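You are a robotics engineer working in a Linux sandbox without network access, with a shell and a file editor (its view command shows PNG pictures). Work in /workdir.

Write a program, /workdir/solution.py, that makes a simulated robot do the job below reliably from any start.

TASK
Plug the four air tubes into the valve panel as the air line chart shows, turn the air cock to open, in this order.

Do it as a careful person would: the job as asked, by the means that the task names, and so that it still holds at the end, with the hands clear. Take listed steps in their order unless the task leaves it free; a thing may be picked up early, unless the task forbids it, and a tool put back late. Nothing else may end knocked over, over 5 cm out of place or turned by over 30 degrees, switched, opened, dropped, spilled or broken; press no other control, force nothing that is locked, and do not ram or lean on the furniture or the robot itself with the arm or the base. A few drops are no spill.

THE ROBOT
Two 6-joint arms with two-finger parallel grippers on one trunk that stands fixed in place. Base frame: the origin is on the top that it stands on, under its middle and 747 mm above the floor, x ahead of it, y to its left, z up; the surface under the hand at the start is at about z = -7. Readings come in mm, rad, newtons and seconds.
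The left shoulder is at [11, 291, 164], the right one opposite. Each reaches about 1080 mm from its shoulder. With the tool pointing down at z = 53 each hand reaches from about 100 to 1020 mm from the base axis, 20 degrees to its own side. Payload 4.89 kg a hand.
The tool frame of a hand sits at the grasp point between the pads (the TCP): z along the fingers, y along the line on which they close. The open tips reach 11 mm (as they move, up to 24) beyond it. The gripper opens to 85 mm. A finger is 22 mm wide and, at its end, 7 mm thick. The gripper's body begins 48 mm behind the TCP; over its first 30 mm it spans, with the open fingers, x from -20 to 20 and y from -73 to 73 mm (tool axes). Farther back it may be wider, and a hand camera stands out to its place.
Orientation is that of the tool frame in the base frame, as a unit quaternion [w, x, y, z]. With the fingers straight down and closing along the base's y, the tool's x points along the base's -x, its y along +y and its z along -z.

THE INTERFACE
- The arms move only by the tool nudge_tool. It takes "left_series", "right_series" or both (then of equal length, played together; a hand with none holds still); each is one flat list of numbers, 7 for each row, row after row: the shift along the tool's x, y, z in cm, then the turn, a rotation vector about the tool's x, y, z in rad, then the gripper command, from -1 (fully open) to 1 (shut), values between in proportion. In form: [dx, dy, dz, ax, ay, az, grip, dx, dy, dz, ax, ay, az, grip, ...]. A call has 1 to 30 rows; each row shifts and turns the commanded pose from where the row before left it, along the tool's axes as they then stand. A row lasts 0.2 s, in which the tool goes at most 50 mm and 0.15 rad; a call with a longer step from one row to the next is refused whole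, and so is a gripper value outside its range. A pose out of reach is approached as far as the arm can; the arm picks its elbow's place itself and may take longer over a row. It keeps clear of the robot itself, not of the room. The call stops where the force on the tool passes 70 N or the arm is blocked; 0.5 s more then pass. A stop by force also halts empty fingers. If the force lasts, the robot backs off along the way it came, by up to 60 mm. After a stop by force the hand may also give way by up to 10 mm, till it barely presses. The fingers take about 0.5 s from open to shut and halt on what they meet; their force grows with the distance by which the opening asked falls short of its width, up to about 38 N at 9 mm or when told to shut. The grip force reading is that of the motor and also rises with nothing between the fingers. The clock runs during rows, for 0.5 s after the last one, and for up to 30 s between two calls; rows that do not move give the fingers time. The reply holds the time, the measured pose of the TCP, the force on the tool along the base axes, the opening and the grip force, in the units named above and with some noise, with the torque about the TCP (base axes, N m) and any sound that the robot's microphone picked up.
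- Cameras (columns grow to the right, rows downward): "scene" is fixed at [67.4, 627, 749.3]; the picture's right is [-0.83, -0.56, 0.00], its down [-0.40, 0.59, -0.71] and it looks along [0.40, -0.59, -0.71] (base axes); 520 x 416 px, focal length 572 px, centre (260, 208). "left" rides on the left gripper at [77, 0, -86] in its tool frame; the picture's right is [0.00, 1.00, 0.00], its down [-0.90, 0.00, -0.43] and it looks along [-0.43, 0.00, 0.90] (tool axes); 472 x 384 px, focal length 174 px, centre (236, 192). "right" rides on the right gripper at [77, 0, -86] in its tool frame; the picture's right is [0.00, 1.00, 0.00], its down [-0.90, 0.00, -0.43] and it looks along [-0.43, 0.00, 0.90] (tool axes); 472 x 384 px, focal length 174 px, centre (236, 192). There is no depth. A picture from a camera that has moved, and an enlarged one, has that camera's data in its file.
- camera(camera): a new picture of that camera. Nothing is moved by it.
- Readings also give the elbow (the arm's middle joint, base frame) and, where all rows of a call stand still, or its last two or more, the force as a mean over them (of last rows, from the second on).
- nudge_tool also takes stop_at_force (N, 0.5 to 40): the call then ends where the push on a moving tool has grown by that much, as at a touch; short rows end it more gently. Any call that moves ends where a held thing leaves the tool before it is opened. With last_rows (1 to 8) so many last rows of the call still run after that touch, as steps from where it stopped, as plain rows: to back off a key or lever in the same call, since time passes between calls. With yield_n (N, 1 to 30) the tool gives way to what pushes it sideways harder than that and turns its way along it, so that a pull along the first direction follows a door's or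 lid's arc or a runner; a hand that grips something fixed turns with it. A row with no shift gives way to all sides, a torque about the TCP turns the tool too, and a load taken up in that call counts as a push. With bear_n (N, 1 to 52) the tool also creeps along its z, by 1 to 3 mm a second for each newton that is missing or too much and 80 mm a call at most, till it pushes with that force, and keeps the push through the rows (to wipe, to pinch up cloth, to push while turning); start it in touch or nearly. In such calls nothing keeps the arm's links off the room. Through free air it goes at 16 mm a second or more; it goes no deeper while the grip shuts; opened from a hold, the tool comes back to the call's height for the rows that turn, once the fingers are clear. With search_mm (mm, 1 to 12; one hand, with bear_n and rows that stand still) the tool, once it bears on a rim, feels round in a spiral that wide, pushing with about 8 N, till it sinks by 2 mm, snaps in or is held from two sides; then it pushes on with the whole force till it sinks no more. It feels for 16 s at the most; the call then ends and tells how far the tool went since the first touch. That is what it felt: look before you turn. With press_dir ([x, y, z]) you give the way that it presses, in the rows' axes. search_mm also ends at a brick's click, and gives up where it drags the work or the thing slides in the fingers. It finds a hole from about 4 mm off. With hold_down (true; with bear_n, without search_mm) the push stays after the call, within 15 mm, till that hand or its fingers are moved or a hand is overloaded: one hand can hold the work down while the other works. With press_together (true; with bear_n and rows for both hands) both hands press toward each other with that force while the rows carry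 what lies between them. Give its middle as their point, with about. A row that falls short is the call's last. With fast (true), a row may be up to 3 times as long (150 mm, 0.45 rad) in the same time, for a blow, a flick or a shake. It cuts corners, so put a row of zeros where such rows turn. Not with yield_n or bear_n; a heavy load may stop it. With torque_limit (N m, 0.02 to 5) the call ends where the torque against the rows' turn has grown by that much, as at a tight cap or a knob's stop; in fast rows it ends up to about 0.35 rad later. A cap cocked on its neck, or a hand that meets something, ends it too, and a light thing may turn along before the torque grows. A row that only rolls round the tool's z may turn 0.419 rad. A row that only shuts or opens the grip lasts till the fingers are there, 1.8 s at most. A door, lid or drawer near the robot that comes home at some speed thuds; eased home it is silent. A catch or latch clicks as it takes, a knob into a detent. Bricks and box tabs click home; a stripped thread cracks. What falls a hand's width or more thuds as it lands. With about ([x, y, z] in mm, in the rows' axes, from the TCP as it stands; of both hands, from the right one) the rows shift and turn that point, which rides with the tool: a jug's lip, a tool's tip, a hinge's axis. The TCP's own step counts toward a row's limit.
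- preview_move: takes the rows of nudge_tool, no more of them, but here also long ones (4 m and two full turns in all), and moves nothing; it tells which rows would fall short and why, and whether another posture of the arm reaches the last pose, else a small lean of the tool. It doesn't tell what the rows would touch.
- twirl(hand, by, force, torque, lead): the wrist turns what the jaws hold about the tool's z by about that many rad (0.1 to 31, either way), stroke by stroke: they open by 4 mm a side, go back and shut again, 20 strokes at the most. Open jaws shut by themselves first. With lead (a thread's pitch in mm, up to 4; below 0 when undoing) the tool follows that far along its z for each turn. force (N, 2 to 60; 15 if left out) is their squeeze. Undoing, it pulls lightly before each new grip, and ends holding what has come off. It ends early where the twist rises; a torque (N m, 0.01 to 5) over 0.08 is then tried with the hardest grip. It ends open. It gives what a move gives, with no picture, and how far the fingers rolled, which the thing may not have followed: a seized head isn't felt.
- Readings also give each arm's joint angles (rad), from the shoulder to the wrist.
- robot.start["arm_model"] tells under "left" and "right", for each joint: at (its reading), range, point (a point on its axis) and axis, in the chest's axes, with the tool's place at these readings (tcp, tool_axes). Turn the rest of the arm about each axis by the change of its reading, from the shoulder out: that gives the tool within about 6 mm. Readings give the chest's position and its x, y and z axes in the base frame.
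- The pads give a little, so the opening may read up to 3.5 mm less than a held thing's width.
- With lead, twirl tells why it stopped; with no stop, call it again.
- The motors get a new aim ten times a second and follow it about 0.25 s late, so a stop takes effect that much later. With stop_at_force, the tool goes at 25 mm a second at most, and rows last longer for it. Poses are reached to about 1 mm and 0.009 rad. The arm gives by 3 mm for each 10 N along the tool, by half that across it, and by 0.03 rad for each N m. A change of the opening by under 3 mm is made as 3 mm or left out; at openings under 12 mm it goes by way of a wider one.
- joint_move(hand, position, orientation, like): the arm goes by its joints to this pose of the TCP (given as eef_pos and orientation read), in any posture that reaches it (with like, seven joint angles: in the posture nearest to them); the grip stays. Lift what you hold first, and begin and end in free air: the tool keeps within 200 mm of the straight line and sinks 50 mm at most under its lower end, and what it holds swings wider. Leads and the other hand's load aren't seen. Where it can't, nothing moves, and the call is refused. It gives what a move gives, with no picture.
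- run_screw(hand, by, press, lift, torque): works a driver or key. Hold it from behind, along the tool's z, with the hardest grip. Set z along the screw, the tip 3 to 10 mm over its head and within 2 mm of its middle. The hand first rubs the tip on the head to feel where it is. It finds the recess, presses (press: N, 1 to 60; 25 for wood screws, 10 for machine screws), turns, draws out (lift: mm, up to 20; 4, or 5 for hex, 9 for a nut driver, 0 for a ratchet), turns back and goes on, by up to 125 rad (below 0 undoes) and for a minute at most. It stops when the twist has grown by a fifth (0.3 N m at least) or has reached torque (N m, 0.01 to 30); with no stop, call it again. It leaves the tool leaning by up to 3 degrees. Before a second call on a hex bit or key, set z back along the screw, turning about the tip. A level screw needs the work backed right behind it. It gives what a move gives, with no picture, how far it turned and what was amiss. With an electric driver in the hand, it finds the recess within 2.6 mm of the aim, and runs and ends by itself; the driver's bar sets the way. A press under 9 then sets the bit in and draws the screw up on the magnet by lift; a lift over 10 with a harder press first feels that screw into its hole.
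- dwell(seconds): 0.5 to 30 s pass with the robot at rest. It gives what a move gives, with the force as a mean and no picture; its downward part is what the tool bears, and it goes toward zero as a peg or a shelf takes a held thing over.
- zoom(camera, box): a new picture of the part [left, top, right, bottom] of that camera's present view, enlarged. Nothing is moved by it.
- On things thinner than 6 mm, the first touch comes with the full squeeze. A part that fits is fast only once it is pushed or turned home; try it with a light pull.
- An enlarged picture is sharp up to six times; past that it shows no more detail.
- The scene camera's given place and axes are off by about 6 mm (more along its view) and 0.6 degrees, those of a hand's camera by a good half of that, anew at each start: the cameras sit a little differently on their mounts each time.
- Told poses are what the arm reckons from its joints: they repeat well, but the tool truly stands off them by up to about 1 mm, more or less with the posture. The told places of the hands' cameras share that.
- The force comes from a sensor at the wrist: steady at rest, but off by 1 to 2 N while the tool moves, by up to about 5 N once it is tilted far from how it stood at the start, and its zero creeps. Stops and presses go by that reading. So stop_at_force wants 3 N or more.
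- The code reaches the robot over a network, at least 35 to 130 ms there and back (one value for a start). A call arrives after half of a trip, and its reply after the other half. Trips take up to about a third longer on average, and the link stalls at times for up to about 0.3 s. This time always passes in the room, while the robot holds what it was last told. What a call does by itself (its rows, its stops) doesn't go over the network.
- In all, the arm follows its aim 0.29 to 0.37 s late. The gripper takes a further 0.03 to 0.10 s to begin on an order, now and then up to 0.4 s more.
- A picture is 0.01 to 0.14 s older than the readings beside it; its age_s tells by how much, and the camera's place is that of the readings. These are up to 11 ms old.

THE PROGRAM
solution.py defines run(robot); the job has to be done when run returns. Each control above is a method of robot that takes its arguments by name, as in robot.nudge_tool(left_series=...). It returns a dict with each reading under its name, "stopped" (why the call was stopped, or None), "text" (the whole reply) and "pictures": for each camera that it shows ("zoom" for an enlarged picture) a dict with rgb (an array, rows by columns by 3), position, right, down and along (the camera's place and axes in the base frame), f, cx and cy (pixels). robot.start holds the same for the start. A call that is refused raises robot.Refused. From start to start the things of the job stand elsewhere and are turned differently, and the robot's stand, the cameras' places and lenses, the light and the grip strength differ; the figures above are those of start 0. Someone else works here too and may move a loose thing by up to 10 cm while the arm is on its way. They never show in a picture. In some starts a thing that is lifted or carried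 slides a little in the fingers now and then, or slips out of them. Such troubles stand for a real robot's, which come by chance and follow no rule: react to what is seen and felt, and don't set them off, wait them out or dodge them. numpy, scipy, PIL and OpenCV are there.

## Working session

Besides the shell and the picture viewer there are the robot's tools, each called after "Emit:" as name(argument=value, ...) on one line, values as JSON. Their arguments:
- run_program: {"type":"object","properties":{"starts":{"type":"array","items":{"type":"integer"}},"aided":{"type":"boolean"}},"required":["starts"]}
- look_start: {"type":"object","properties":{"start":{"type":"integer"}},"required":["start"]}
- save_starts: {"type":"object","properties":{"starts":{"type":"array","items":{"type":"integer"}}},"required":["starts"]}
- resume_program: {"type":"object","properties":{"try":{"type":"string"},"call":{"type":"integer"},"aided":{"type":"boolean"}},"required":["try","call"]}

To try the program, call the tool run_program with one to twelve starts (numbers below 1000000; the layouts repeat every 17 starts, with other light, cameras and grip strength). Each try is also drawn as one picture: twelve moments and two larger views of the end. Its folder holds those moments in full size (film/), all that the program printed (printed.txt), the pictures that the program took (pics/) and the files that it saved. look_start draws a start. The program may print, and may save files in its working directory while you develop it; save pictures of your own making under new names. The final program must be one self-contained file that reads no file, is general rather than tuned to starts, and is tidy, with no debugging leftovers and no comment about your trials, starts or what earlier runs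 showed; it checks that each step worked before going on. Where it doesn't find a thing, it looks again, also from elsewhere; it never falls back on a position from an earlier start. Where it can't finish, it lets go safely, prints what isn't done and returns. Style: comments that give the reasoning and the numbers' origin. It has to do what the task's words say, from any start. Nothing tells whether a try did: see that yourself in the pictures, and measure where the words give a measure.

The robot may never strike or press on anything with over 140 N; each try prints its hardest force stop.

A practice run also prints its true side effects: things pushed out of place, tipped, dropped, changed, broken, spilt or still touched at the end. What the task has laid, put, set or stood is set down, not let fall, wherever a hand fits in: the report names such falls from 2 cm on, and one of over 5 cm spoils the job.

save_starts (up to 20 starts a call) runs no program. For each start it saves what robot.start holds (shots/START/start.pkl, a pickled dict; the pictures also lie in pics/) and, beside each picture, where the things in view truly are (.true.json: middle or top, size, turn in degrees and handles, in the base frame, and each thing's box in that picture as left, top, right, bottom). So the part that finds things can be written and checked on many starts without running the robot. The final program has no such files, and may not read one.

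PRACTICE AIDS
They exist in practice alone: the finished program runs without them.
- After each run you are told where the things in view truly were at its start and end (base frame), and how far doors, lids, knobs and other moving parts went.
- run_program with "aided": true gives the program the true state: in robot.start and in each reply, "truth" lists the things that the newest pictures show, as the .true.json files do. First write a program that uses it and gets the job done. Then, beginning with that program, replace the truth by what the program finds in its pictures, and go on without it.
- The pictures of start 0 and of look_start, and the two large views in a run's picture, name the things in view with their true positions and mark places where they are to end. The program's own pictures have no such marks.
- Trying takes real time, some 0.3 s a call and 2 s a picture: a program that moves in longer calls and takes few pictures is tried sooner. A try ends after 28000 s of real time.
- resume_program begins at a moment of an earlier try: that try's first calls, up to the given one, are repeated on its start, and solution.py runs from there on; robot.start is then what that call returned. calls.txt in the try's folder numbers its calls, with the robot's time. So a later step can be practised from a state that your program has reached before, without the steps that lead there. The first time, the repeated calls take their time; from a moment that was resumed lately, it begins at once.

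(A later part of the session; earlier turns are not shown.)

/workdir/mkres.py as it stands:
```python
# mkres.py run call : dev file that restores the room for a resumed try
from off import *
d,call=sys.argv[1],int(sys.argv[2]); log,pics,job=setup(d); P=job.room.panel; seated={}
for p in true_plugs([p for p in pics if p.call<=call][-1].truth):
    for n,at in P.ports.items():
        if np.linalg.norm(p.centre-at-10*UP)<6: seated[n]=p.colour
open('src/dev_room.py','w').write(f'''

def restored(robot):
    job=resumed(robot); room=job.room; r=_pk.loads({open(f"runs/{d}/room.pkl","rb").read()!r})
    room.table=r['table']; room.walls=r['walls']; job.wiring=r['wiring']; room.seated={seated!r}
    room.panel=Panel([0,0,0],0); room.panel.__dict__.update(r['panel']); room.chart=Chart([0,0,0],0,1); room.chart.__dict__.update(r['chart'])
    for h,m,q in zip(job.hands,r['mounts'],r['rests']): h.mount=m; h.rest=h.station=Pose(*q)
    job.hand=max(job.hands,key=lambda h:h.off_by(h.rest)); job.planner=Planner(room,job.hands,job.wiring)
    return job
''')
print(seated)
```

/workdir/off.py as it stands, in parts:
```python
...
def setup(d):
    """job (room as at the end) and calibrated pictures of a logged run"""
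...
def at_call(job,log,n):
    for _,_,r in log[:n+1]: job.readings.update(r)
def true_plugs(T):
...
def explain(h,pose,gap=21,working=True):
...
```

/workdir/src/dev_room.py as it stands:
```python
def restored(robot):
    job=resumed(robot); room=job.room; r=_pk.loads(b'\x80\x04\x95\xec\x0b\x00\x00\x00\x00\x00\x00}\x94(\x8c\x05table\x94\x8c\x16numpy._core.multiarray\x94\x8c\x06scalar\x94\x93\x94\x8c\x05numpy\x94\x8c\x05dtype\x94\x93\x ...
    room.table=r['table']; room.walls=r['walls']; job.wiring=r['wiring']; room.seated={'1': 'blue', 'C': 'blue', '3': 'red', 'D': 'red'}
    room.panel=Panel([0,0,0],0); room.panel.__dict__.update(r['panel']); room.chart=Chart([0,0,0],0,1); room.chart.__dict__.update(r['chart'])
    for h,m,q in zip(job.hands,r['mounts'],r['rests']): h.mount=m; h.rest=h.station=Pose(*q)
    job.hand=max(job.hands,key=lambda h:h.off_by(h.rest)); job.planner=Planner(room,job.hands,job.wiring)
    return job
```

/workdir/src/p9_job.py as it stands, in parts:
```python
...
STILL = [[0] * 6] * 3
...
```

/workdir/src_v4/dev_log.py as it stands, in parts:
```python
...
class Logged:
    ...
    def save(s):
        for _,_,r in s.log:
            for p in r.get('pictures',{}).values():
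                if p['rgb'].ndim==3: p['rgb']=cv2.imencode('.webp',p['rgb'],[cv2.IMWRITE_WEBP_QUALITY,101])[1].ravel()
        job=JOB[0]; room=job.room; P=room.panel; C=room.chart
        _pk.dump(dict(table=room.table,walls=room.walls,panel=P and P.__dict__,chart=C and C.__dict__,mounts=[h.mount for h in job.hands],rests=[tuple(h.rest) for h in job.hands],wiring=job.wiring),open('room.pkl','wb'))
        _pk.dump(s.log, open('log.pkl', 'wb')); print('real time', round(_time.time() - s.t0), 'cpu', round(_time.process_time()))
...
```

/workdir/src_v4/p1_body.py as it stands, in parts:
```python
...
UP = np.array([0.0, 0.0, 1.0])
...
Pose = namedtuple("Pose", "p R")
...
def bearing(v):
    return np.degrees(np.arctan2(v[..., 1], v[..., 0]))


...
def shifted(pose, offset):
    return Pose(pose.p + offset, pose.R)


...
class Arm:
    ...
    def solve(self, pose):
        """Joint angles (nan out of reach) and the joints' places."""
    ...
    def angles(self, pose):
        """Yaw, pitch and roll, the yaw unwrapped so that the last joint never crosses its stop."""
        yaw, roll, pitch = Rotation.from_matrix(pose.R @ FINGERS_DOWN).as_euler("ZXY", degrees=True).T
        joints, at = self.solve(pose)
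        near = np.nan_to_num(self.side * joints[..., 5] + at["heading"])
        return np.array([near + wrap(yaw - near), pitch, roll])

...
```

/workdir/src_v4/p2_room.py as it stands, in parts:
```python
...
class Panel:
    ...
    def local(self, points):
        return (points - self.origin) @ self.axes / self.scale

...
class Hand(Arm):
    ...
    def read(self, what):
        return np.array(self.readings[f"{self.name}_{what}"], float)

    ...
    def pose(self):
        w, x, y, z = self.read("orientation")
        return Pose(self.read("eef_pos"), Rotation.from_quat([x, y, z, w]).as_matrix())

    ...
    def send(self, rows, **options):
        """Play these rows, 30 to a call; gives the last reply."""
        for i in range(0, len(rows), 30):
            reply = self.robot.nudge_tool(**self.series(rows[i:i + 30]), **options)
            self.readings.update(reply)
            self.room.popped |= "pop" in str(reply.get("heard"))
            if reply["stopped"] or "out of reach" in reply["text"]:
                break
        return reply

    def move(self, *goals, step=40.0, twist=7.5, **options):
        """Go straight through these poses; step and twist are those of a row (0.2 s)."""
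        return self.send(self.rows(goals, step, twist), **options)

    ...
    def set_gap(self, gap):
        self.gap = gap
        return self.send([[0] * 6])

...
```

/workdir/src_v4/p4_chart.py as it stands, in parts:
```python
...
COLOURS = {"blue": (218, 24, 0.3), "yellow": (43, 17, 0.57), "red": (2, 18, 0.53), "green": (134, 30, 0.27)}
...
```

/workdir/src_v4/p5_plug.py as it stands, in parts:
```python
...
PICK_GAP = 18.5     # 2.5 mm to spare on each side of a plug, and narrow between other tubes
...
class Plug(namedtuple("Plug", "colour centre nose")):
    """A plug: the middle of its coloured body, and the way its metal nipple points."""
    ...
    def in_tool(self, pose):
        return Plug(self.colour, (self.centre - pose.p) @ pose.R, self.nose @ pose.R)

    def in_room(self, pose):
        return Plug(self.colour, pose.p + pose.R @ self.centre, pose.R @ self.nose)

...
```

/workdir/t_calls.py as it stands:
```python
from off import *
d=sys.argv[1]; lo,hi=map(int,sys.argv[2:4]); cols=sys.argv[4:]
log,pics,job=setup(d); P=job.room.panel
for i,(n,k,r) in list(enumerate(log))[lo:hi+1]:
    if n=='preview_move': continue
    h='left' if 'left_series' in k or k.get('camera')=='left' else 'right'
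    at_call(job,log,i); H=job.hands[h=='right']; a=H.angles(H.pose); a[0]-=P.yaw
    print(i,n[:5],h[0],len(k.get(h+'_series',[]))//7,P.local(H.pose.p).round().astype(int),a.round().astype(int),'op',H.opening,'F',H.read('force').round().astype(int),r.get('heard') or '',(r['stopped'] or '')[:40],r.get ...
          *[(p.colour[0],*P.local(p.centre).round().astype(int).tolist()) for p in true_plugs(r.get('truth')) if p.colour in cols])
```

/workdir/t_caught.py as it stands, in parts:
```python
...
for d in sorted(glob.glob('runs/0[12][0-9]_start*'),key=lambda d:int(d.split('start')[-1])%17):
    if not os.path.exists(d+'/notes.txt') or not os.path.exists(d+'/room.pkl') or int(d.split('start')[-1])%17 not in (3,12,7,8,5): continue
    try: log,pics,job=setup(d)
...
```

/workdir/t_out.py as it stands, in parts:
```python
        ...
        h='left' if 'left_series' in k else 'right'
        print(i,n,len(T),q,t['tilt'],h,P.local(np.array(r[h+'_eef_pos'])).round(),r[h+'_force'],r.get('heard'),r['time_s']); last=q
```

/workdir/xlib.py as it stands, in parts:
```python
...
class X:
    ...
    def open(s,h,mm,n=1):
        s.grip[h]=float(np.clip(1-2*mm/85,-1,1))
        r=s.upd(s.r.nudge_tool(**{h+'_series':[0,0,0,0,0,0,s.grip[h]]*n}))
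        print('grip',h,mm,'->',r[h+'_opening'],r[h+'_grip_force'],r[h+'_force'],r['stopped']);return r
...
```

```bash
cd /workdir && cat > t_lay.py <<'EOF'
from off import *
import os
for d in sorted(sum((glob.glob(f'runs/{a}_start*') for a in sys.argv[1:]),[])):
    log,pics,job=setup(d); P=job.room.panel; L=[l.split() for l in open(d+'/notes.txt')]
    for i,w in enumerate(L):
        if w[1]=='next' and w[9]!='None':
            nx=next((u for u in L[i+1:] if u[1] in('hover','next')),None)
            if not nx or nx[1]!='hover': continue
            c=int(nx[0]); port=P.local(P.ports[w[5]]); calls=[k for k in range(int(w[0]),c+4) if log[k][0]=='nudge_tool']; H=job.hands[w[4]=='right']; out=[]
            zs=[log[k][2][w[4]+'_eef_pos'][2] for k in calls]
            k0=max(j for j,k in enumerate(calls) if zs[j]>280)
            for k in calls[k0:k0+4]+calls[-1:]:
                at_call(job,log,k); ps=[p for p in true_plugs(log[k][2].get('truth')) if p.colour==w[2] and np.linalg.norm(p.centre-H.pose.p)>60 and np.linalg.norm(p.centre-P.ports[w[5]])>30]
                if ps: q=P.local(ps[0].centre)-port; out.append(f'{bearing(q):4.0f}/{np.hypot(*q[:2]):3.0f}/{q[2]+45:3.0f}')
                else: out.append('      -     ')
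            print(d[5:].replace('start',''),w[2][0]+w[4][0].upper()+w[5],'sw',w[7][:-2],'lay',w[9][:-2],'sl',w[11],*out,'t',nx[10] if len(nx)>10 else '')
EOF
python t_lay.py 024 025 027
```

```text
024_11 bRC sw 45 lay -20 sl 45  -29/253/ 59  -43/266/ 12  -54/273/  6  -56/282/  5  -57/294/  3 t 1
024_11 gL4 sw 35 lay -30 sl 45  -46/212/ 57  -54/271/ 12  -64/273/  7  -65/294/  7  -65/305/  6 t 1
024_11 yR2 sw -45 lay 20 sl 45   31/236/ 62   38/278/ 12   43/277/  6   44/281/  5   45/292/  3 t 0
024_11 rRD sw 35 lay -30 sl 45   37/252/ 65   46/266/  9   50/274/  7   52/281/  8   52/293/  6 t 1
024_14 bR1 sw -35 lay 30 sl 45   41/224/ 57   50/288/ 13   56/285/  6   58/289/  5   58/301/  4 t 1
024_14 rLD sw 35 lay -30 sl 45  -66/183/ 76  -60/263/ 14  -60/244/  4  -62/245/  2  -61/246/  2 t 6
024_14 gRB sw -35 lay 30 sl 45   31/271/ 65   51/286/ 11   56/286/  6   58/292/  5   59/303/  3 t 3
024_14 yR2 sw -35 lay 30 sl 45   70/199/ 78   67/209/  7   72/242/  2   68/288/  7   68/280/  9 t 3
024_16 gRB sw -35 lay 30 sl 45   43/237/ 63   50/299/ 13   56/287/  8   59/299/  6   59/306/  4 t 1
024_16 yR2 sw -35 lay 30 sl 45   38/279/ 70   53/288/ 13   61/289/  7   63/306/  7   63/314/  5 t 1
024_16 bR1 sw -35 lay 30 sl 45   45/333/ 97   49/327/ 14   51/294/  9   53/295/  7   53/297/  6 t 1
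024_16 rLD sw 35 lay -30 sl 45  -43/317/ 92  -52/323/ 14  -55/298/  9  -57/298/  5  -58/304/  5 t 1
024_18 yR2 sw -35 lay 30 sl 45   51/215/ 53   50/438/  5   50/302/  6   51/303/  6   52/314/  4 t 5
024_18 gRB sw -35 lay 30 sl 37   27/280/ 64   42/283/ 10   43/293/  7   45/300/  7   45/310/  5 t 3
024_18 rR3 sw -35 lay 30 sl 45   42/247/ 62   47/281/ 10   48/294/  7   50/291/  6   50/291/  3 t 0
024_18 bR1 sw -35 lay 30 sl 45   46/210/ 56   53/289/ 13   62/277/  7   63/301/  7   63/308/  6 t 3
024_6 gRB sw -35 lay 30 sl 45   43/241/ 61   49/287/ 12   57/284/  6   59/289/  6   60/301/  4 t 2
024_6 yR2 sw -35 lay 30 sl 45   38/274/ 65   50/280/ 11   57/288/  6   59/293/  6   60/303/  5 t 0
024_6 rRD sw -45 lay 20 sl 45   32/282/ 67   41/277/ 11   50/285/  6   53/292/  5   53/305/  4 t 2
024_6 bR1 sw -35 lay 30 sl 30   37/307/ 82   44/308/ 12   46/290/  7   48/292/  6   48/298/  4 t 1
024_9 bLC sw 35 lay -30 sl 45  -34/249/ 71  -45/246/  1  -46/228/ 15  -49/226/  8  -50/227/  6 t 2
024_9 rLD sw 25 lay -40 sl 45  -56/208/ 57  -64/260/ 21  -81/260/  7  -84/281/  6  -84/293/  5 t 2
024_9 gRB sw -45 lay 20 sl 45   35/214/ 56   42/269/ 12   51/274/  6   54/280/  6   54/292/  3 t 2
024_9 yR2 sw -35 lay 30 sl 45   35/261/ 59   51/268/ 11   58/282/  6   60/289/  6   60/295/  6 t 2
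025_12 rLD sw 25 lay -40 sl 45  -40/283/ 71  -56/295/ 15  -55/276/ 10  -57/277/  6  -57/277/  6 t 1
025_3 rLD sw 35 lay -30 sl 45  -40/264/ 63  -53/276/ 12  -53/264/  8  -55/266/  4  -55/266/  3 t 3
025_3 bLC sw 35 lay -30 sl 45  -39/266/ 66  -55/279/ 13  -60/284/  3  -62/300/  2  -63/307/  1 t 3
025_3 gRB sw -45 lay 20 sl 45  -24/270/197   -8/285/ -1  -17/273/ -1  -16/254/ -1  -16/250/ -1 t 30
027_0 gRB sw -35 lay 30 sl 45   77/241/ 96   69/233/ 11  112/238/  5  114/257/  1  114/258/  2 t 8
027_0 bR1 sw -35 lay 30 sl 45   36/280/ 74   49/279/ 10   50/292/  7   52/291/  6   52/291/  4 t 2
027_0 yR2 sw -35 lay 30 sl 45   52/254/ 77   56/243/ 10   58/263/  6   59/274/  7   60/291/  6 t 8
027_0 gL4 sw 45 lay -20 sl 45  -24/281/ 73  -36/297/  5  -37/290/ 11  -39/288/  9  -40/288/  6 t 0
027_0 rLD sw 35 lay -40 sl 45  -41/278/ 63  -57/284/ 15  -56/264/ 10  -57/268/  7  -56/270/  7 t 7
027_10 rLD sw 35 lay -30 sl 45  -50/271/ 71  -47/302/ 13  -47/304/  9  -48/303/  8  -49/304/  5 t 1
027_10 bLC sw 35 lay -30 sl 45  -32/298/ 76  -47/296/ 12  -50/308/  8  -52/307/  8  -53/314/  7 t 1
027_10 gL4 sw 35 lay -30 sl 45  -29/306/ 80  -47/297/ 12  -50/309/  8  -51/309/  8  -52/315/  7 t 0
027_10 yL2 sw 35 lay -30 sl 45  -52/275/ 77  -46/315/ 14  -51/304/  5  -52/309/  4  -53/319/  2 t 1
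027_12 rLD sw 25 lay -40 sl 45  -61/265/ 70  -63/304/ 14  -70/289/  7  -73/301/  6  -73/313/  5 t 4
027_12 yR2 sw -35 lay 30 sl 45   30/281/ 51   39/301/  8   41/335/  8   42/333/  6   42/334/  5 t 1
027_12 bR1 sw -35 lay 40 sl 30   40/219/ 58   47/265/  7   48/292/ 10   49/295/  8   50/306/  7 t 3
027_12 gL4 sw 35 lay -30 sl 45  -39/274/102  -54/257/ 14  -55/255/  7  -53/265/ 10  -53/274/  8 t 3
027_13 gRB sw -45 lay 20 sl 45   36/287/ 79   48/276/ 10   59/288/  7   61/297/  5   62/312/  4 t 20
027_13 bR1 sw -35 lay 30 sl 45   65/240/ 86   48/299/ 13   57/274/  8   63/285/  7   65/299/  5 t 1
027_13 gRB sw -45 lay 20 sl 45   45/228/ 78   61/401/  2   78/247/  7   83/306/  6   84/317/  5 t 1
027_13 rLD sw 35 lay -30 sl 45  -32/291/ 75  -51/290/ 12  -51/283/  9  -53/284/  8  -52/287/  6 t 1
027_13 gL4 sw 45 lay -20 sl 45   38/109/ 93   70/242/  6   81/381/  7   83/326/  5   84/332/  3 t 4
027_13 yR2 sw -35 lay 30 sl 37   56/236/ 71   45/306/ 12   47/293/  9   49/295/  8   49/307/  8 t 2
027_13 yLA sw -55 lay 10 sl 45   12/286/ 71   36/424/  2   34/287/  3   37/303/  2   38/308/  2 t 7
027_13 rL3 sw 35 lay -30 sl 45       -            -            -            -            -      t 3
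027_15 bLC sw 35 lay -40 sl 45  -49/240/ 64  -55/303/  9  -56/279/  9  -58/284/  7  -58/285/  6 t 1
027_15 gRB sw -55 lay 10 sl 45   26/317/ 92   29/326/ 14   30/292/  9   32/293/  7   33/294/  6 t 2
027_15 rLD sw 35 lay -40 sl 45  -52/286/ 71  -59/277/ 12  -59/262/  9  -60/266/  7  -60/265/  6 t 3
027_15 yR2 sw -35 lay 30 sl 45   39/283/ 71   50/286/ 10   58/293/  8   60/304/  8   60/316/  6 t 1
027_2 bR1 sw -35 lay 30 sl 45   55/230/ 68   48/300/ 12   54/282/  7   55/286/  6   56/292/  5 t 4
027_2 rLD sw 35 lay -30 sl 45  -32/277/ 73  -56/285/ 14  -56/265/  6  -57/268/  4  -57/268/  3 t 4
027_2 yR2 sw -35 lay 30 sl 45   35/287/ 69   49/287/ 12   57/295/  6   58/301/  6   59/310/  4 t 1
027_2 gRB sw -35 lay 40 sl 45   58/337/119   62/409/  1   64/255/  4   68/283/  2   69/293/  1 t 1
027_3 rLD sw 35 lay -30 sl 45  -40/264/ 63  -53/276/ 12  -53/264/  8  -55/266/  4  -55/266/  3 t 3
027_3 bLC sw 35 lay -30 sl 45  -38/267/ 65  -52/282/ 13  -57/286/  4  -59/298/  2  -60/305/  2 t 4
027_3 yR2 sw -35 lay 30 sl 45   42/246/ 61   46/287/ 13   51/289/  7   52/292/  7   53/310/  4 t 5
027_4 rLD sw 35 lay -30 sl 45  -35/270/ 66  -56/271/ 13  -57/253/  9  -58/256/  5  -58/256/  5 t 5
027_4 bLC sw 35 lay -30 sl 45  -44/223/ 59  -50/284/ 13  -54/285/  7  -56/294/  6  -56/299/  4 t 0
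027_4 gRB sw -45 lay 20 sl 45   17/283/ 67   33/283/ 11   35/296/  8   37/296/  6   37/300/  4 t 5
027_4 yR2 sw -35 lay 30 sl 45   52/226/ 60   50/290/ 10   62/278/  8   64/303/  8   64/313/  5 t 2
027_5 gRB sw -35 lay 30 sl 45   53/280/ 76   50/430/  7   52/287/  7   54/289/  6   55/292/  3 t 0
027_5 yR2 sw -35 lay 30 sl 45   36/272/ 72   50/262/  5   51/263/  8   52/266/  4   53/267/  4 t 0
027_5 rLD sw 35 lay -30 sl 45  -48/228/ 64  -49/256/  9  -50/270/  8  -52/270/  6  -52/271/  4 t 1
027_5 bR1 sw -35 lay 30 sl 53   30/269/ 59   49/436/  4   47/303/  6   49/303/  5   49/311/  3 t 0
027_7 bR1 sw -35 lay 30 sl 45   45/320/ 91   50/307/ 13   55/284/  7   57/292/  6   58/305/  4 t 1
027_7 yR2 sw -35 lay 30 sl 45   34/280/ 68   50/288/ 12   57/293/  6   58/303/  7   59/310/  4 t 2
027_7 rR3 sw -35 lay 30 sl 45   39/287/ 71   53/278/ 11   61/290/  6   63/302/  7   64/314/  4 t 5
027_7 gRB sw -45 lay 30 sl 45   29/283/ 67   54/439/  6   53/285/  7   55/301/  6   56/312/  4 t 1
027_8 bR1 sw -35 lay 30 sl 45   35/270/ 66   52/277/ 11   58/282/  7   60/288/  6   60/295/  5 t 4
027_8 yR2 sw -35 lay 30 sl 45   49/250/ 66   48/280/ 12   56/284/  7   58/289/  7   58/299/  6 t 1
027_8 rLD sw 35 lay -40 sl 45  -41/256/ 60  -54/279/ 14  -54/261/  9  -55/263/  7  -55/262/  5 t 2
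027_8 gRB sw -35 lay 30 sl 45   50/223/ 63   50/299/ 11   60/276/ 11   63/289/ 11   64/301/  9 t 2
```

```bash
cd /workdir && sed -n '11,200p' runs/027_start13/notes.txt | grep -v descent | cut -c1-165 | head -80
```

```text
58 seen [('b', 58, 303, -24), ('b', 178, -89, -31), ('y', 107, -210, -4), ('y', 121, 198, -2), ('r', 220, -308, -4), ('r', 239, 100, -2), ('g', 314, -217, -9), ('g',
58 next green -2 right B swing -45.0 lay 20.0 slant 45 
64 close 0.93 [-0.1  1.5  0. ] [0. 0.] err 2.5 dz -1.1 ang 22
80 hover true-model away -1.3 side -0.1 up -1.7 tilt 20 nose.away 18
81 push 32 None [7.9, -0.9, -10.8] 11.1 6.4 -4.5 ): it sank and bears again, or is held fro
81 SETBACK the green plug did not click into port B
99 seen [('b', 177, -88, 10), ('b', 503, -640, 39), ('y', 107, -210, -2), ('y', 121, 195, 9), ('r', 219, -307, -3), ('r', 238, 99, 9), ('g', 273, -210, 4), ('g', 268
99 next blue -2 right 1 swing -35.0 lay 30.0 slant 45 
105 close 0.97 [ 2.3 -3.2  0. ] [0. 0.] err 0.7 dz -0.3 ang 1
119 hover true-model away -1.8 side -0.0 up 0.5 tilt 1 nose.away -3
120 push 32 snap [0.8, -2.5, -19.3] 20.8 2.8 1.0 ): it sank and bears again, or is held fro
130 seen [('b', 128, 325, 27)]
130 next blue -2 right C swing -25.0 lay None slant 30 landed r 290 b 65 (lay 30.0) nose 38 tilt 27 z 18
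136 close 0.96 [ 1.2 -1.2 -7.6] [0. 0.] err 0.8 dz 0.4 ang 1
145 hover true-model away -0.7 side -0.7 up -0.8 tilt 1 nose.away 0
146 push 32 snap [1.1, -0.8, -14.3] 18.1 1.2 0.8 ): it sank and bears again, or is held fro
156 seen [('y', 107, -210, -5), ('y', 121, 198, 0), ('r', 220, -308, -6), ('r', 239, 100, -1), ('g', 281, -213, -6), ('g', 266, 188, 22)]
156 next green -2 right B swing -45.0 lay 20.0 slant 45 
162 close 0.9 [1.1 0.  0. ] [0. 0.] err 0.3 dz -0.3 ang 1
176 hover true-model away -0.8 side 0.0 up -0.2 tilt 1 nose.away 0
177 push 32 snap [0.8, 0.2, -15.4] 22.4 1.0 -0.9 ): it sank and bears again, or is held fro
187 seen []
187 SETBACK no loose plug was found where a hand can take it
191 seen []
191 SETBACK no loose plug was found where a hand can take it
199 seen [('g', 41, 436, 24)]
199 next green -4 left 4 swing -15.0 lay None slant 37 landed r 312 b 85 (lay 20.0) nose 88 tilt 24 z 12
207 close 0.89 [-0.2  1.7 -5.6] [0. 0.] err 7.4 dz 0.5 ang 65
207 SETBACK no room for the left hand at the green plug
233 seen [('y', 108, -209, -3), ('y', 121, 199, 0), ('r', 220, -307, 1), ('r', 239, 101, -4), ('g', 179, 200, 5)]
233 next red -2 left D swing 35.0 lay -30.0 slant 45 
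239 close 0.93 [ 1.3 -0.7  0. ] [0. 0.] err 1.5 dz -1.1 ang 2
254 hover true-model away -0.4 side -0.1 up -1.0 tilt 1 nose.away 0
255 push 32 snap [1.1, 1.4, -16.1] 20.1 2.1 -0.4 : it sank and bears again, or is held from
265 seen [('r', 186, -418, 29)]
265 next red 0 left 3 swing 15.0 lay None slant 45 landed r 277 b -53 (lay -30.0) nose -14 tilt 29 z 11
272 close 0.94 [1.2 3.1 1.2] [0.14 0.  ] err 1.5 dz -0.2 ang 1
281 hover true-model away -0.1 side 0.1 up -0.8 tilt 1 nose.away -4
282 push 32 None [1.4, 0.7, -15.0] 18.0 1.4 -0.5 : it sank and bears again, or is held from
286 push 52 None [-0.3, 0.3, -0.4] 7.1 0.1 -1.0 
287 push 52 None [-0.1, 0.0, -0.6] 7.9 0.1 -0.9 
287 SETBACK the red plug did not click into port 3
300 seen [('r', -41, -53, 4)]
300 next red -40 left ~ swing None lay None slant 30 landed r 142 b 111 (lay None) nose 47 tilt 4 z 9
303 SETBACK no clear way for the left hand
313 seen [('r', -51, -11, -12)]
313 next red -41 left ~ swing None lay None slant 0 landed r 184 b 109 (lay None) nose -4 tilt -12 z 7
316 SETBACK no clear way for the left hand
325 SETBACK the left hand did not arrive: stopped in row 8 (left hand): the held thing left the tool; the commanded pose is now the measured one
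334 seen [('y', 108, -208, 1), ('y', 122, 197, -1), ('r', -41, -53, 29), ('r', -2, -16, 81), ('g', 159, 182, 3)]
334 next green -2 left 4 swing 45.0 lay -20.0 slant 45 
340 close 0.99 [ 1.7 -0.7 -4.8] [0. 0.] err 1.2 dz -1.1 ang 5
355 hover true-model away -1.0 side 0.4 up 0.0 tilt 4 nose.away -4
356 push 32 snap [0.7, 1.4, -15.8] 17.0 2.0 -0.0 : it sank and bears again, or is held from
366 seen [('g', 33, 278, 23)]
366 next green -2 left B swing 15.0 lay None slant 45 landed r 323 b 84 (lay -20.0) nose 93 tilt 23 z 14
372 close 0.99 [ 3.5 -2.  -2.8] [0. 0.] err 1.6 dz -1.3 ang 12
382 hover true-model away -1.5 side 0.1 up -0.2 tilt 8 nose.away -5
383 push 32 snap [0.7, 2.0, -17.5] 18.0 2.0 -1.2 : it sank and bears again, or is held from
393 seen [('y', 107, -209, -2), ('y', 121, 199, 0)]
393 next yellow -3 right 2 swing -35.0 lay 30.0 slant 37 
401 close 0.92 [2.5 0.  0.1] [0. 0.] err 1.9 dz -1.2 ang 1
416 hover true-model away -1.6 side -0.2 up -2.1 tilt 2 nose.away 3
417 push 32 None [2.8, -0.5, -6.8] 9.3 3.4 -0.6 ): it sank and bears again, or is held fro
418 push 52 None [1.3, -1.7, -1.9] 11.3 5.4 0.3 ): it sank and bears again, or is held fro
419 push 52 None [0.6, -1.1, -2.1] 13.4 6.6 0.9 ): it sank and bears again, or is held fro
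419 SETBACK the yellow plug did not click into port 2
436 seen [('y', 105, -208, -6), ('y', 91, 190, -42), ('r', -20, 11, -11)]
436 next yellow -11 left 2 swing 35.0 lay -30.0 slant 30 
444 close 1.0 [  1.7   5.7 -13.1] [0. 0.] err 1.6 dz -0.3 ang 5
444 SETBACK the yellow plug is not where it was seen
454 seen [('y', 105, -207, 0), ('y', 91, 199, -3), ('r', -54, -11, -20), ('r', -4, -16, 85)]
454 next yellow -5 left A swing -55.0 lay 10.0 slant 45 
460 close 0.98 [ 2.9 -3.3  0. ] [0. 0.] err 1.4 dz -0.3 ang 6
476 hover true-model away -0.7 side -0.4 up -0.6 tilt 7 nose.away -7
477 push 32 snap [2.4, 0.8, -17.2] 17.8 1.7 -1.4 : it sank and bears again, or is held from
487 seen [('y', 253, 382, 16)]
487 next yellow 0 right 2 swing -25.0 lay None slant 45 landed r 298 b 38 (lay 10.0) nose 36 tilt 16 z 15
496 close 0.87 [ 2.5 -1.7 -8.7] [0. 0.] err 2.0 dz 1.6 ang 3
505 hover true-model away -0.2 side -0.2 up 0.7 tilt 1 nose.away -1
```

```bash
cd /workdir && python t_calls.py 027_start13 66 81 green; python t_calls.py 027_start13 268 330 red
```

```text
66 nudge r 4 [270 179  -7] [-60  26   0] op 19.3 F [-2  0  0]   90.8 ('g', 264, 186, -46) ('g', 315, -216, -46)
67 nudge r 1 [270 179  -6] [-59  26   0] op 19.3 F [-2 -1  0]   91.8 ('g', 264, 186, -46) ('g', 315, -216, -46)
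68 nudge r 11 [270 181 -25] [-59  26   0] op 19.3 F [-2 -1  5]   94.8 ('g', 264, 187, -46) ('g', 315, -216, -46)
69 nudge r 1 [271 180 -25] [-59  26   0] op 19.3 F [-2  0  0]   95.7 ('g', 264, 187, -46) ('g', 315, -216, -46)
70 nudge r 1 [271 180 -24] [-59  26   0] op 13.2 F [-1  0  1]   96.9 ('g', 265, 188, -46) ('g', 314, -211, -45)
71 nudge r 4 [270 179  27] [-59  26   0] op 13.2 F [-2 -1 -1]   98.4 ('g', 265, 188, 7) ('g', 315, -205, -45)
73 nudge r 9 [351  41 349] [-59   0   0] op 13.2 F [-1  0  0]   101.2 ('g', 352, 41, 327) ('g', 374, -104, 16)
75 nudge r 30 [161 143 300] [126 -56  27] op 13.2 F [-3 -2 -2]   108.1 ('g', 144, 156, 290) ('g', 289, 262, 43)
76 nudge r 2 [147 150 297] [139 -60  29] op 13.2 F [-4 -2 -1]   109.3 ('g', 128, 160, 288) ('g', 244, 283, 34)
77 nudge r 8 [149 148  90] [139 -60  29] op 13.2 F [-4 -2 -1]   111.6 ('g', 129, 159, 81) ('g', 195, 322, -35)
79 nudge r 5 [82 45 68] [135 -45   0] op 12.9 F [-3 -1 -1]   113.6 ('g', 69, 58, 53) ('g', 160, 362, -38)
80 nudge r 7 [ 23 104  44] [135 -45   0] op 12.9 F [-3 -1 -1]   115.7 ('g', 11, 117, 29) ('g', 155, 375, -40)
81 nudge r 3 [ 31 102  26] [135 -47   0] op 13.2 F [-3 -1  1]  stopped in row 3 (right hand): it sank a 123.0 ('g', 19, 115, 12) ('g', 158, 392, -43)
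268 nudge l 1 [ 123 -465  112] [-224    1  -26] op 85.1 F [-1  0  0]   433.2 ('r', 189, -416, -39) ('r', 11, -189, 10)
269 zoom l 0 [ 123 -465  112] [-224    1  -26] op 85.1 F [-1  0  0]   None ('r', 189, -416, -39) ('r', 11, -189, 10)
271 nudge l 8 [ 183 -416    9] [-194   15    0] op 18.5 F [0 0 1]   435.9 ('r', 189, -416, -39) ('r', 11, -189, 10)
272 zoom l 0 [ 183 -416    9] [-194   15    0] op 18.5 F [0 0 1]   None ('r', 189, -416, -39) ('r', 11, -189, 10)
273 nudge l 1 [ 184 -415    1] [-195   16    0] op 18.5 F [0 0 0]   437.3 ('r', 189, -416, -39) ('r', 11, -189, 10)
274 nudge l 1 [ 185 -413    1] [-195   15    0] op 18.5 F [ 0 -1  0]   438.3 ('r', 189, -416, -39) ('r', 11, -189, 10)
275 nudge l 8 [ 185 -414  -15] [-195   15    0] op 18.5 F [0 0 0]   440.6 ('r', 189, -416, -39) ('r', 11, -189, 10)
276 nudge l 1 [ 185 -414  -15] [-195   15    0] op 13.2 F [0 0 1]   441.8 ('r', 189, -416, -39) ('r', 11, -189, 10)
277 nudge l 4 [ 184 -414   36] [-195   15    0] op 13.2 F [ 0  0 -1]   443.3 ('r', 188, -415, 12) ('r', 11, -189, 10)
279 nudge l 17 [97  7 70] [-165  -45    0] op 13.2 F [0 0 0]   447.7 ('r', 78, 2, 55) ('r', 11, -189, 10)
280 nudge l 7 [ 20 -12  45] [-165  -45    0] op 13.2 F [1 1 2]   449.8 ('r', 1, -18, 30) ('r', 11, -189, 10)
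281 nudge l 1 [ 19 -12  45] [-165  -45    0] op 13.2 F [1 0 1]   450.8 ('r', 0, -18, 30) ('r', 11, -189, 10)
282 nudge l 3 [ 20 -12  20] [-166  -54    0] op 13.2 F [0 0 2]  stopped in row 3 (left hand): it sank an 459.6 ('r', 1, -17, 16) ('r', 11, -189, 10)
283 nudge l 1 [ 20 -12  20] [-166  -54    0] op 18.5 F [ 0 -1  1]   460.7 ('r', 0, -17, 16) ('r', 11, -189, 10)
284 nudge l 2 [ 19 -12  32] [-165  -45    0] op 18.8 F [0 0 0]   461.9 ('r', 0, -17, 16) ('r', 11, -189, 10)
285 nudge l 1 [ 19 -12  32] [-165  -45    0] op 13.2 F [0 0 0]   463.1 ('r', 0, -17, 16) ('r', 11, -189, 10)
286 nudge l 3 [ 19 -12  31] [-164  -45    0] op 13.2 F [3 2 7]   480.4 ('r', 0, -17, 16) ('r', 11, -189, 10)
287 nudge l 3 [ 19 -12  30] [-165  -45    0] op 12.9 F [ 4 -2 10]   497.4 ('r', 0, -17, 16) ('r', 11, -189, 11)
289 nudge l 15 [ 26 -20  41] [-168  -35   -4] op 0.0 F [ 7 -1 14]  stopped in row 4 (left hand): the force  499.0 ('r', -2, -17, 16) ('r', 11, -189, 11)
290 nudge l 10 [ 26 -19  41] [-167  -35   -4] op 0.0 F [2 0 0]  stopped in row 2 (left hand): the force  500.1 ('r', -1, -17, 15) ('r', 11, -189, 11)
291 nudge l 1 [ 25 -19  41] [-167  -35   -4] op 22.7 F [0 0 0]   501.2 ('r', 0, -18, 16) ('r', 11, -189, 11)
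292 nudge l 3 [ 26 -19 103] [-167  -35   -4] op 22.7 F [0 0 0]   502.6 ('r', 0, -18, 16) ('r', 11, -189, 11)
294 nudge l 23 [ 187 -200  317] [ 0 -5  0] op 84.8 F [0 0 0]   508.1 ('r', 0, -18, 16) ('r', 11, -189, 11)
295 zoom l 0 [ 187 -200  317] [ 0 -5  0] op 84.8 F [0 0 0]   None ('r', 0, -18, 16) ('r', 11, -189, 11)
296 zoom l 0 [ 187 -200  317] [ 0 -5  0] op 84.8 F [0 0 0]   None ('r', 0, -18, 16) ('r', 11, -189, 11)
298 nudge l 11 [290 199 276] [ 0 12  0] op 84.8 F [ 0 -1  0]   511.6 ('r', 0, -18, 16) ('r', 11, -189, 11)
299 zoom l 0 [290 199 276] [ 0 12  0] op 84.8 F [ 0 -1  0]   None ('r', 0, -18, 16) ('r', 11, -189, 11)
300 zoom l 0 [290 199 276] [ 0 12  0] op 84.8 F [ 0 -1  0]   None ('r', 0, -18, 16) ('r', 11, -189, 11)
302 nudge l 10 [ 66 -87  85] [17 29 27] op 84.8 F [-1  0  1]   519.7 ('r', 0, -18, 16) ('r', 11, -189, 11)
303 zoom l 0 [ 66 -87  85] [17 29 27] op 84.8 F [-1  0  1]   None ('r', 0, -18, 16) ('r', 11, -189, 11)
304 nudge l 1 [ 67 -87  85] [17 30 27] op 25.5 F [0 0 0]   521.5 ('r', 0, -18, 16) ('r', 11, -189, 11)
305 nudge l 3 [ 90 -97 139] [17 29 26] op 25.5 F [-1  0  0]   523.1 ('r', 0, -18, 16) ('r', 11, -189, 11)
307 nudge l 8 [128  39 332] [  0 -13   0] op 85.1 F [ 0 -1 -1]   525.9 ('r', 0, -18, 16) ('r', 11, -189, 11)
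308 zoom l 0 [128  39 332] [  0 -13   0] op 85.1 F [ 0 -1 -1]   None ('r', 0, -18, 16) ('r', 11, -189, 11)
309 zoom l 0 [128  39 332] [  0 -13   0] op 85.1 F [ 0 -1 -1]   None ('r', 0, -18, 16) ('r', 11, -189, 11)
311 nudge l 6 [327 -40 271] [ 0 19  0] op 85.1 F [0 0 0]   529.1 ('r', 0, -18, 16) ('r', 11, -189, 11)
312 zoom l 0 [327 -40 271] [ 0 19  0] op 85.1 F [0 0 0]   None ('r', 0, -18, 16) ('r', 11, -189, 11)
313 zoom l 0 [327 -40 271] [ 0 19  0] op 85.1 F [0 0 0]   None ('r', 0, -18, 16) ('r', 11, -189, 11)
315 nudge l 9 [ 12  97 148] [ -5  14 -30] op 85.1 F [1 0 0]   534.9 ('r', 0, -18, 16) ('r', 11, -189, 11)
316 zoom l 0 [ 12  97 148] [ -5  14 -30] op 85.1 F [1 0 0]   None ('r', 0, -18, 16) ('r', 11, -189, 11)
317 nudge l 1 [ 12  97 148] [ -5  15 -30] op 26.0 F [1 0 1]   536.8 ('r', 0, -18, 16) ('r', 11, -189, 11)
319 nudge l 30 [ 112 -217   70] [-195  -45    0] op 20.7 F [-1  0  0]   544.1 ('r', 0, -18, 16) ('r', 11, -189, 11)
320 nudge l 3 [  53 -201   49] [-194  -45    0] op 20.7 F [-1  0  1]   545.5 ('r', 0, -18, 16) ('r', 11, -189, 11)
321 nudge l 7 [  31 -195   25] [-195  -45    0] op 20.7 F [0 0 1]   547.6 ('r', 0, -18, 16) ('r', 11, -189, 11)
322 nudge l 1 [  31 -195   25] [-196  -45    0] op 13.2 F [0 2 2]   548.8 ('r', 0, -18, 16) ('r', 11, -190, 11)
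323 nudge l 17 [  31 -195   58] [-195  -45    0] op 12.9 F [-1  0  0] pop  552.9 ('r', 0, -18, 16) ('r', 11, -191, 43)
325 nudge l 8 [ 112 -218  359] [-195  -45    0] op 0.0 F [-1  0  0] thud stopped in row 8 (left hand): the held t 555.6 ('r', 0, -18, 16) ('r', -8, -350, -41)
326 nudge l 1 [ 112 -218  359] [-195  -45    0] op 26.0 F [-1  0  0]   556.8 ('r', 0, -18, 16) ('r', -46, -317, -29)
328 nudge l 27 [ 186 -200  318] [ 0 -5  0] op 84.8 F [0 0 0]   563.2 ('r', 0, -18, 16) ('r', -46, -317, -29)
329 zoom l 0 [ 186 -200  318] [ 0 -5  0] op 84.8 F [0 0 0]   None ('r', 0, -18, 16) ('r', -46, -317, -29)
330 zoom l 0 [ 186 -200  318] [ 0 -5  0] op 84.8 F [0 0 0]   None ('r', 0, -18, 16) ('r', -46, -317, -29)
```

```bash
cd /workdir && grep -h -B1 " push 52" runs/01[5-9]*/notes.txt runs/02*/notes.txt | grep push | cut -c1-110 | head -70; python t_calls.py 027_start13 414 422 yellow; python t_calls.py 027_start13 505 511 yellow; python t_calls.py 027_start5 238 246 blue; grep -A3 "^23[0-9] " runs/027_start5/notes.txt | cut -c1-150
```

```text
216 push 32 None [0.5, -0.5, -11.1] 13.6 -0.2 0.5 : it sank and bears again, or is held from
217 push 52 None [0.5, 0.3, -0.6] 14.0 0.4 0.4 : it sank and bears again, or is held from
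159 push 32 None [0.2, 0.1, -11.9] 13.4 0.4 0.2 : it sank and bears again, or is held from
160 push 52 None [0.3, 0.2, -0.4] 13.8 0.8 0.2 : it sank and bears again, or is held from
136 push 32 None [8.7, -1.0, -23.1] 23.8 8.6 -2.6 ): it sank and bears again, or is held fro
137 push 52 None [0.9, -0.1, -0.9] 24.8 9.4 -2.6 ): it sank and bears again, or is held fro
261 push 32 None [0.4, -0.8, -3.9] 7.6 0.0 0.7 
262 push 52 snap [-0.2, 4.7, -8.4] 16.1 1.4 -3.9 : it sank and bears again, or is held from
109 push 32 None [-1.2, 0.3, -8.5] 11.3 -0.9 -1.1 : it sank and bears again, or is held from
110 push 52 snap [1.2, 0.2, -4.5] 15.9 0.4 -0.6 : it sank and bears again, or is held from
282 push 32 None [1.4, 0.7, -15.0] 18.0 1.4 -0.5 : it sank and bears again, or is held from
286 push 52 None [-0.3, 0.3, -0.4] 7.1 0.1 -1.0 
287 push 52 None [-0.1, 0.0, -0.6] 7.9 0.1 -0.9 
417 push 32 None [2.8, -0.5, -6.8] 9.3 3.4 -0.6 ): it sank and bears again, or is held fro
418 push 52 None [1.3, -1.7, -1.9] 11.3 5.4 0.3 ): it sank and bears again, or is held fro
419 push 52 None [0.6, -1.1, -2.1] 13.4 6.6 0.9 ): it sank and bears again, or is held fro
506 push 32 None [2.0, -2.5, -13.3] 11.1 2.7 0.4 ): it sank and bears again, or is held fro
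507 push 52 None [0.6, -0.5, -5.0] 16.1 3.4 1.0 ): it sank and bears again, or is held fro
511 push 52 snap [1.0, 0.0, -6.7] 13.4 0.3 0.5 ): it sank and bears again, or is held fro
257 push 32 None [1.4, -1.2, -7.4] 9.9 2.6 0.6 ): it sank and bears again, or is held fro
258 push 52 snap [0.2, 0.8, -10.3] 20.4 2.2 -0.4 ): it sank and bears again, or is held fro
414 nudge r 5 [ 83 -41  70] [145 -45   0] op 13.2 F [-3 -1 -1]   707.7 ('y', 198, 233, -36) ('y', 66, -29, 55)
415 nudge r 7 [16  7 44] [145 -46   0] op 13.2 F [-3 -1 -1]   709.8 ('y', 195, 240, -37) ('y', 0, 19, 29)
416 nudge r 1 [16  7 44] [145 -45   0] op 13.2 F [-4 -1 -1]   710.8 ('y', 195, 240, -37) ('y', 0, 19, 28)
417 nudge r 3 [19  6 28] [146 -54   1] op 12.9 F [-4 -1  0]  stopped in row 3 (right hand): it sank a 718.1 ('y', 197, 246, -38) ('y', 1, 18, 16)
418 nudge r 3 [20  4 26] [147 -61   0] op 12.9 F [-4 -1  2]  stopped in row 3 (right hand): it sank a 728.2 ('y', 200, 245, -37) ('y', 1, 16, 17)
419 nudge r 3 [21  3 24] [146 -66   0] op 12.9 F [-4 -2  2]  stopped in row 3 (right hand): it sank a 738.3 ('y', 202, 249, -37) ('y', 1, 16, 17)
421 nudge r 3 [15  7 58] [145 -46   0] op 12.9 F [-4 -1 -1]   739.9 ('y', 183, 252, -39) ('y', -1, 18, 44)
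505 nudge r 1 [15 12 43] [155 -45   0] op 13.2 F [-3 -2 -1]   886.7 ('y', 11, 190, 11) ('y', 0, 19, 31)
506 nudge r 3 [17 10 26] [155 -52   1] op 13.2 F [-4 -2  1]  stopped in row 3 (right hand): it sank a 895.1 ('y', 11, 190, 11) ('y', 1, 17, 15)
507 nudge r 3 [17  9 21] [155 -58  -1] op 13.2 F [-4 -2  1]  stopped in row 3 (right hand): it sank a 903.0 ('y', 11, 190, 11) ('y', 1, 17, 13)
508 nudge r 1 [17  9 21] [155 -58  -1] op 18.8 F [-4 -2 -1]   904.6 ('y', 11, 190, 11) ('y', 0, 18, 13)
509 nudge r 2 [14 11 30] [155 -45   0] op 18.8 F [-3 -2 -2]   906.6 ('y', 11, 190, 11) ('y', 0, 18, 13)
510 nudge r 1 [14 11 30] [155 -45   0] op 13.2 F [-3 -1 -1]   907.8 ('y', 11, 190, 11) ('y', 0, 18, 13)
511 nudge r 3 [15 11 23] [156 -50   0] op 13.2 F [-2 -1  0] snap stopped in row 3 (right hand): it sank a 920.5 ('y', 11, 190, 11) ('y', 0, 18, 10)
238 nudge r 1 [ 114 -196  -28] [90 46  0] op 18.4 F [ 2  0 -1]   373.2 ('b', 120, 183, -46) ('b', 112, -210, -46)
239 nudge r 1 [ 114 -197  -28] [90 46  0] op 13.6 F [ 1  0 -1]   374.4 ('b', 119, 183, -46) ('b', 113, -211, -46)
240 nudge r 4 [ 114 -197   23] [90 46  0] op 13.6 F [ 2 -1 -1]   375.9 ('b', 118, 177, -46) ('b', 113, -211, 4)
242 nudge r 9 [ 106 -142  124] [ 91  30 -10] op 13.6 F [ -2  -2 -14]  stopped in row 6 (right hand): the force 378.7 ('b', 119, 200, -43) ('b', 110, -151, 102)
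244 nudge r 6 [ 111 -195   23] [89 46  2] op 13.6 F [ 1 -1 -2]   380.8 ('b', 118, 178, -46) ('b', 110, -209, 4)
245 nudge r 11 [ 114 -196  -28] [90 46  0] op 13.6 F [ 1 -1  3]   383.7 ('b', 118, 182, -46) ('b', 114, -211, -46)
246 nudge r 1 [ 114 -196  -29] [90 46  0] op 22.4 F [ 1 -1 -1]   384.9 ('b', 118, 182, -46) ('b', 113, -211, -46)
235 close 1.0 [-1.2 -2.   0. ] [0. 0.] err 1.3 dz -0.9 ang 1
237 descent True True -1.9
242 SETBACK the right hand did not arrive: stopped in row 6 (right hand): the force on the tool passed its limit at 95 N (the readings are from after 
251 seen [('b', 115, -211, -2), ('b', 119, 176, 3)]
251 next blue -2 right 1 swing -35.0 lay 30.0 slant 53 
```

```bash
cd /workdir && cat > t_x.py <<'EOF'
from off import *
log,pics,job=setup('027_start5'); H=job.hands[1]; P=job.room.panel
job.room.seated={p:o for o in COLOURS for p in job.wiring[o] if o!='blue'}
for i in (240,241,242,243,244): print(i,log[i][0],log[i][2]['text'][:900] if i in(241,242) else log[i][2].get('right_joint angles'))
at_call(job,log,240); q=H.pose
for r in np.reshape(log[242][1]['right_series'],(-1,7)):
    q=Pose(q.p+q.R@r[:3]*10,q.R@Rotation.from_rotvec(r[3:6]).as_matrix()); j,at=H.solve(q); print(P.local(q.p).round(),H.angles(q).round(),np.radians(j).round(2),explain(H,q),explain(H,q,21,False),P.local(at['wrist']).round(),P.local(at['knuckle']).round())
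for t in log[242][2]['truth']:
    if 'tube' in t['name']: print(t['name'],P.local(np.array(t['corners'])).round().astype(int).tolist())
EOF
python t_x.py; ls runs/027_start5/film
```

```text
240 nudge_tool [0.712, 0.368, 0.0, 1.93, 1.667, 2.107, -0.618]
241 preview_move every row is in reach
242 nudge_tool time_s: 378.7
left_eef_pos: [400.8, 380.2, 531.1]
left_orientation: [-0.002, 0.002, 1.0, 0.001]
left_force: [0.2, -0.6, -0.1]
left_torque: [0.08, 0.02, 0.01]
left_opening: 85.2
left_grip_force: 0.2
left_joint angles: [-0.283, -0.286, 0.0, 1.316, 1.028, 1.573, -0.286]
left_elbow: [-53.1, 380.0, 572.1]
right_eef_pos: [354.5, -93.0, 174.3]
right_orientation: [-0.127, -0.649, 0.711, -0.239]
right_force: [-1.8, -2.4, -13.9]
right_torque: [-0.3, -0.94, 0.17]
right_opening: 13.6
right_grip_force: 34.7
right_joint angles: [0.78, 0.133, 0.0, 1.901, 1.737, 2.037, -0.628]
right_elbow: [95.1, -375.1, 585.0]
right joints allow a turn about the tool's z of: [3.665, -2.269]
chest position: [0.1, -0.2, 164.0]
chest axes: [[1.0, 0.0, -0.0001], [0.0, 1.0, 0.0], [0.0001, 0.0, 1.0]]
stops so far: 1, the hardest at 95 N
stopped in row 6 (right hand): the force on the tool passed its limit at 95 N (the readin
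243 preview_move None
244 nudge_tool [0.707, 0.368, 0.0, 1.922, 1.653, 2.086, -0.632]
[ 114. -181.   57.] [86. 41.  0.] [ 0.71  0.29  1.9   1.64  2.05 -0.66] fore25:36 arch46:11 [116. -23. 240.] [ 55. -82. 292.]
[ 114. -164.   92.] [86. 36.  0.] [ 0.71  0.23  1.86  1.62  2.   -0.69] fore25:43 arch46:13 [116. -23. 288.] [ 52. -85. 333.]
[ 114. -148.  127.] [86. 31.  0.] [ 0.71  0.18  1.81  1.59  1.94 -0.72] fore25:49 arch46:31 [116. -25. 334.] [ 50. -89. 373.]
[ 114. -132.  162.] [86. 26.  0.] [ 0.71  0.13  1.76  1.57  1.88 -0.75] fore25:56 arch43:52 [116. -28. 379.] [ 47. -93. 411.]
[ 114. -116.  197.] [86. 20.  0.] [ 0.7   0.1   1.7   1.54  1.82 -0.77] fore25:63 fore25:63 [116. -31. 423.] [ 46. -98. 448.]
[114. -99. 231.] [86. 15.  0.] [ 0.7   0.07  1.64  1.52  1.76 -0.79] fore25:70 fore25:70 [115. -36. 464.] [  44. -102.  483.]
[115. -83. 266.] [86. 10.  0.] [ 0.69  0.05  1.57  1.5   1.7  -0.81] low0:74 low0:74 [115. -40. 503.] [  43. -107.  516.]
[115. -67. 301.] [86.  5.  0.] [ 0.68  0.04  1.51  1.48  1.64 -0.82] low0:74 low0:74 [115. -45. 541.] [  41. -112.  547.]
[115. -51. 336.] [86.  0.  0.] [ 0.67  0.03  1.44  1.47  1.57 -0.83] low0:74 low0:74 [115. -50. 577.] [  41. -117.  577.]
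blue air tube [[121, 184, -38], [109, -134, 106], [109, -134, 106], [121, 184, -38]]
yellow air tube [[12, 192, 63], [0, 17, 56], [0, 17, 56], [13, 192, 70]]
red air tube [[0, -20, 29], [0, -20, 29], [13, -188, 30], [13, -188, 30]]
green air tube [[4, 123, 90], [-1, -52, 27], [0, -52, 34], [12, 117, 27]]
00_0s.png
01_24s.png
02_47s.png
03_83s.png
04_111s.png
05_145s.png
06_175s.png
07_223s.png
08_281s.png
09_347s.png
10_407s.png
11_509s.png
```

```bash
cd /workdir && python mkres.py 027_start13 281 && cat > src/x_push.py <<'EOF'
def run(robot):
    job=restored(robot); hand=job.hands[0]; P=job.room.panel; port=P.ports['3']
    hover=hand.pose; seat=shifted(hover,-6*UP); held=Plug('red',port+(6+23.2)*UP,-UP).in_tool(hover)
    def depth(): return min(((t['centre'][2]-port[2],t['tilt']) for t in ROBOT.truth if t['name']=='red air plug' and np.linalg.norm(t['centre']-port)<60),default=(99,0))
    def say(w,r):
        tip=P.local(held.in_room(hand.pose).tip)-P.local(port)
        print(w,'tip',tip.round(1),'pitch',hand.angles(hand.pose)[1].round(1),'F',(hand.read('force')@P.axes).round(),'z,tilt',np.round(depth(),1),r.get('heard'),r['time_s'],(r['stopped'] or '')[28:60])
    def reset():
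        hand.set_gap(PICK_GAP); hand.move(shifted(hover,(depth()[0]-z0)*UP)); hand.set_gap(0); r=hand.move(hover,step=2); hand.move(hover); say('reset',r)
    z0=depth()[0]; d=held.nose.tolist()
    try:
        say('about32',hand.send(STILL,bear_n=32,search_mm=6,press_dir=d,about=held.tip.tolist())); reset()
        say('about52',hand.send(STILL,bear_n=52,search_mm=6,press_dir=d,about=held.tip.tolist())); reset()
        say('s10',hand.send(STILL,bear_n=10,search_mm=6,press_dir=d))
        for f in (20,30,40,50): say(f'bear{f}',hand.send(STILL*2,bear_n=f,press_dir=d,hold_down=True))
        reset()
        say('s10',hand.send(STILL,bear_n=10,search_mm=6,press_dir=d))
        say('bear50',hand.send(STILL*2,bear_n=50,press_dir=d)); reset()
        say('s10',hand.send(STILL,bear_n=10,search_mm=6,press_dir=d))
        for k in range(10):
            r=hand.send([[*(2*held.nose),0,0,0]]+STILL); say('step',r)
            if r.get('heard') or hand.read('force')[2]>50: break
        reset()
        say('s52',hand.send(STILL,bear_n=52,search_mm=6,press_dir=d))
    finally: ROBOT.save()
EOF
./build.sh src/dev_log.py src/dev_note.py src/dev_resume.py src/dev_room.py src/x_push.py; sed -n 280,283p runs/027_start13/calls.txt
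```

```text
{'C': 'blue', '1': 'blue', 'D': 'red'}
280 449.8 s nudge_tool
281 450.8 s nudge_tool
282 459.6 s nudge_tool
283 460.7 s nudge_tool
```

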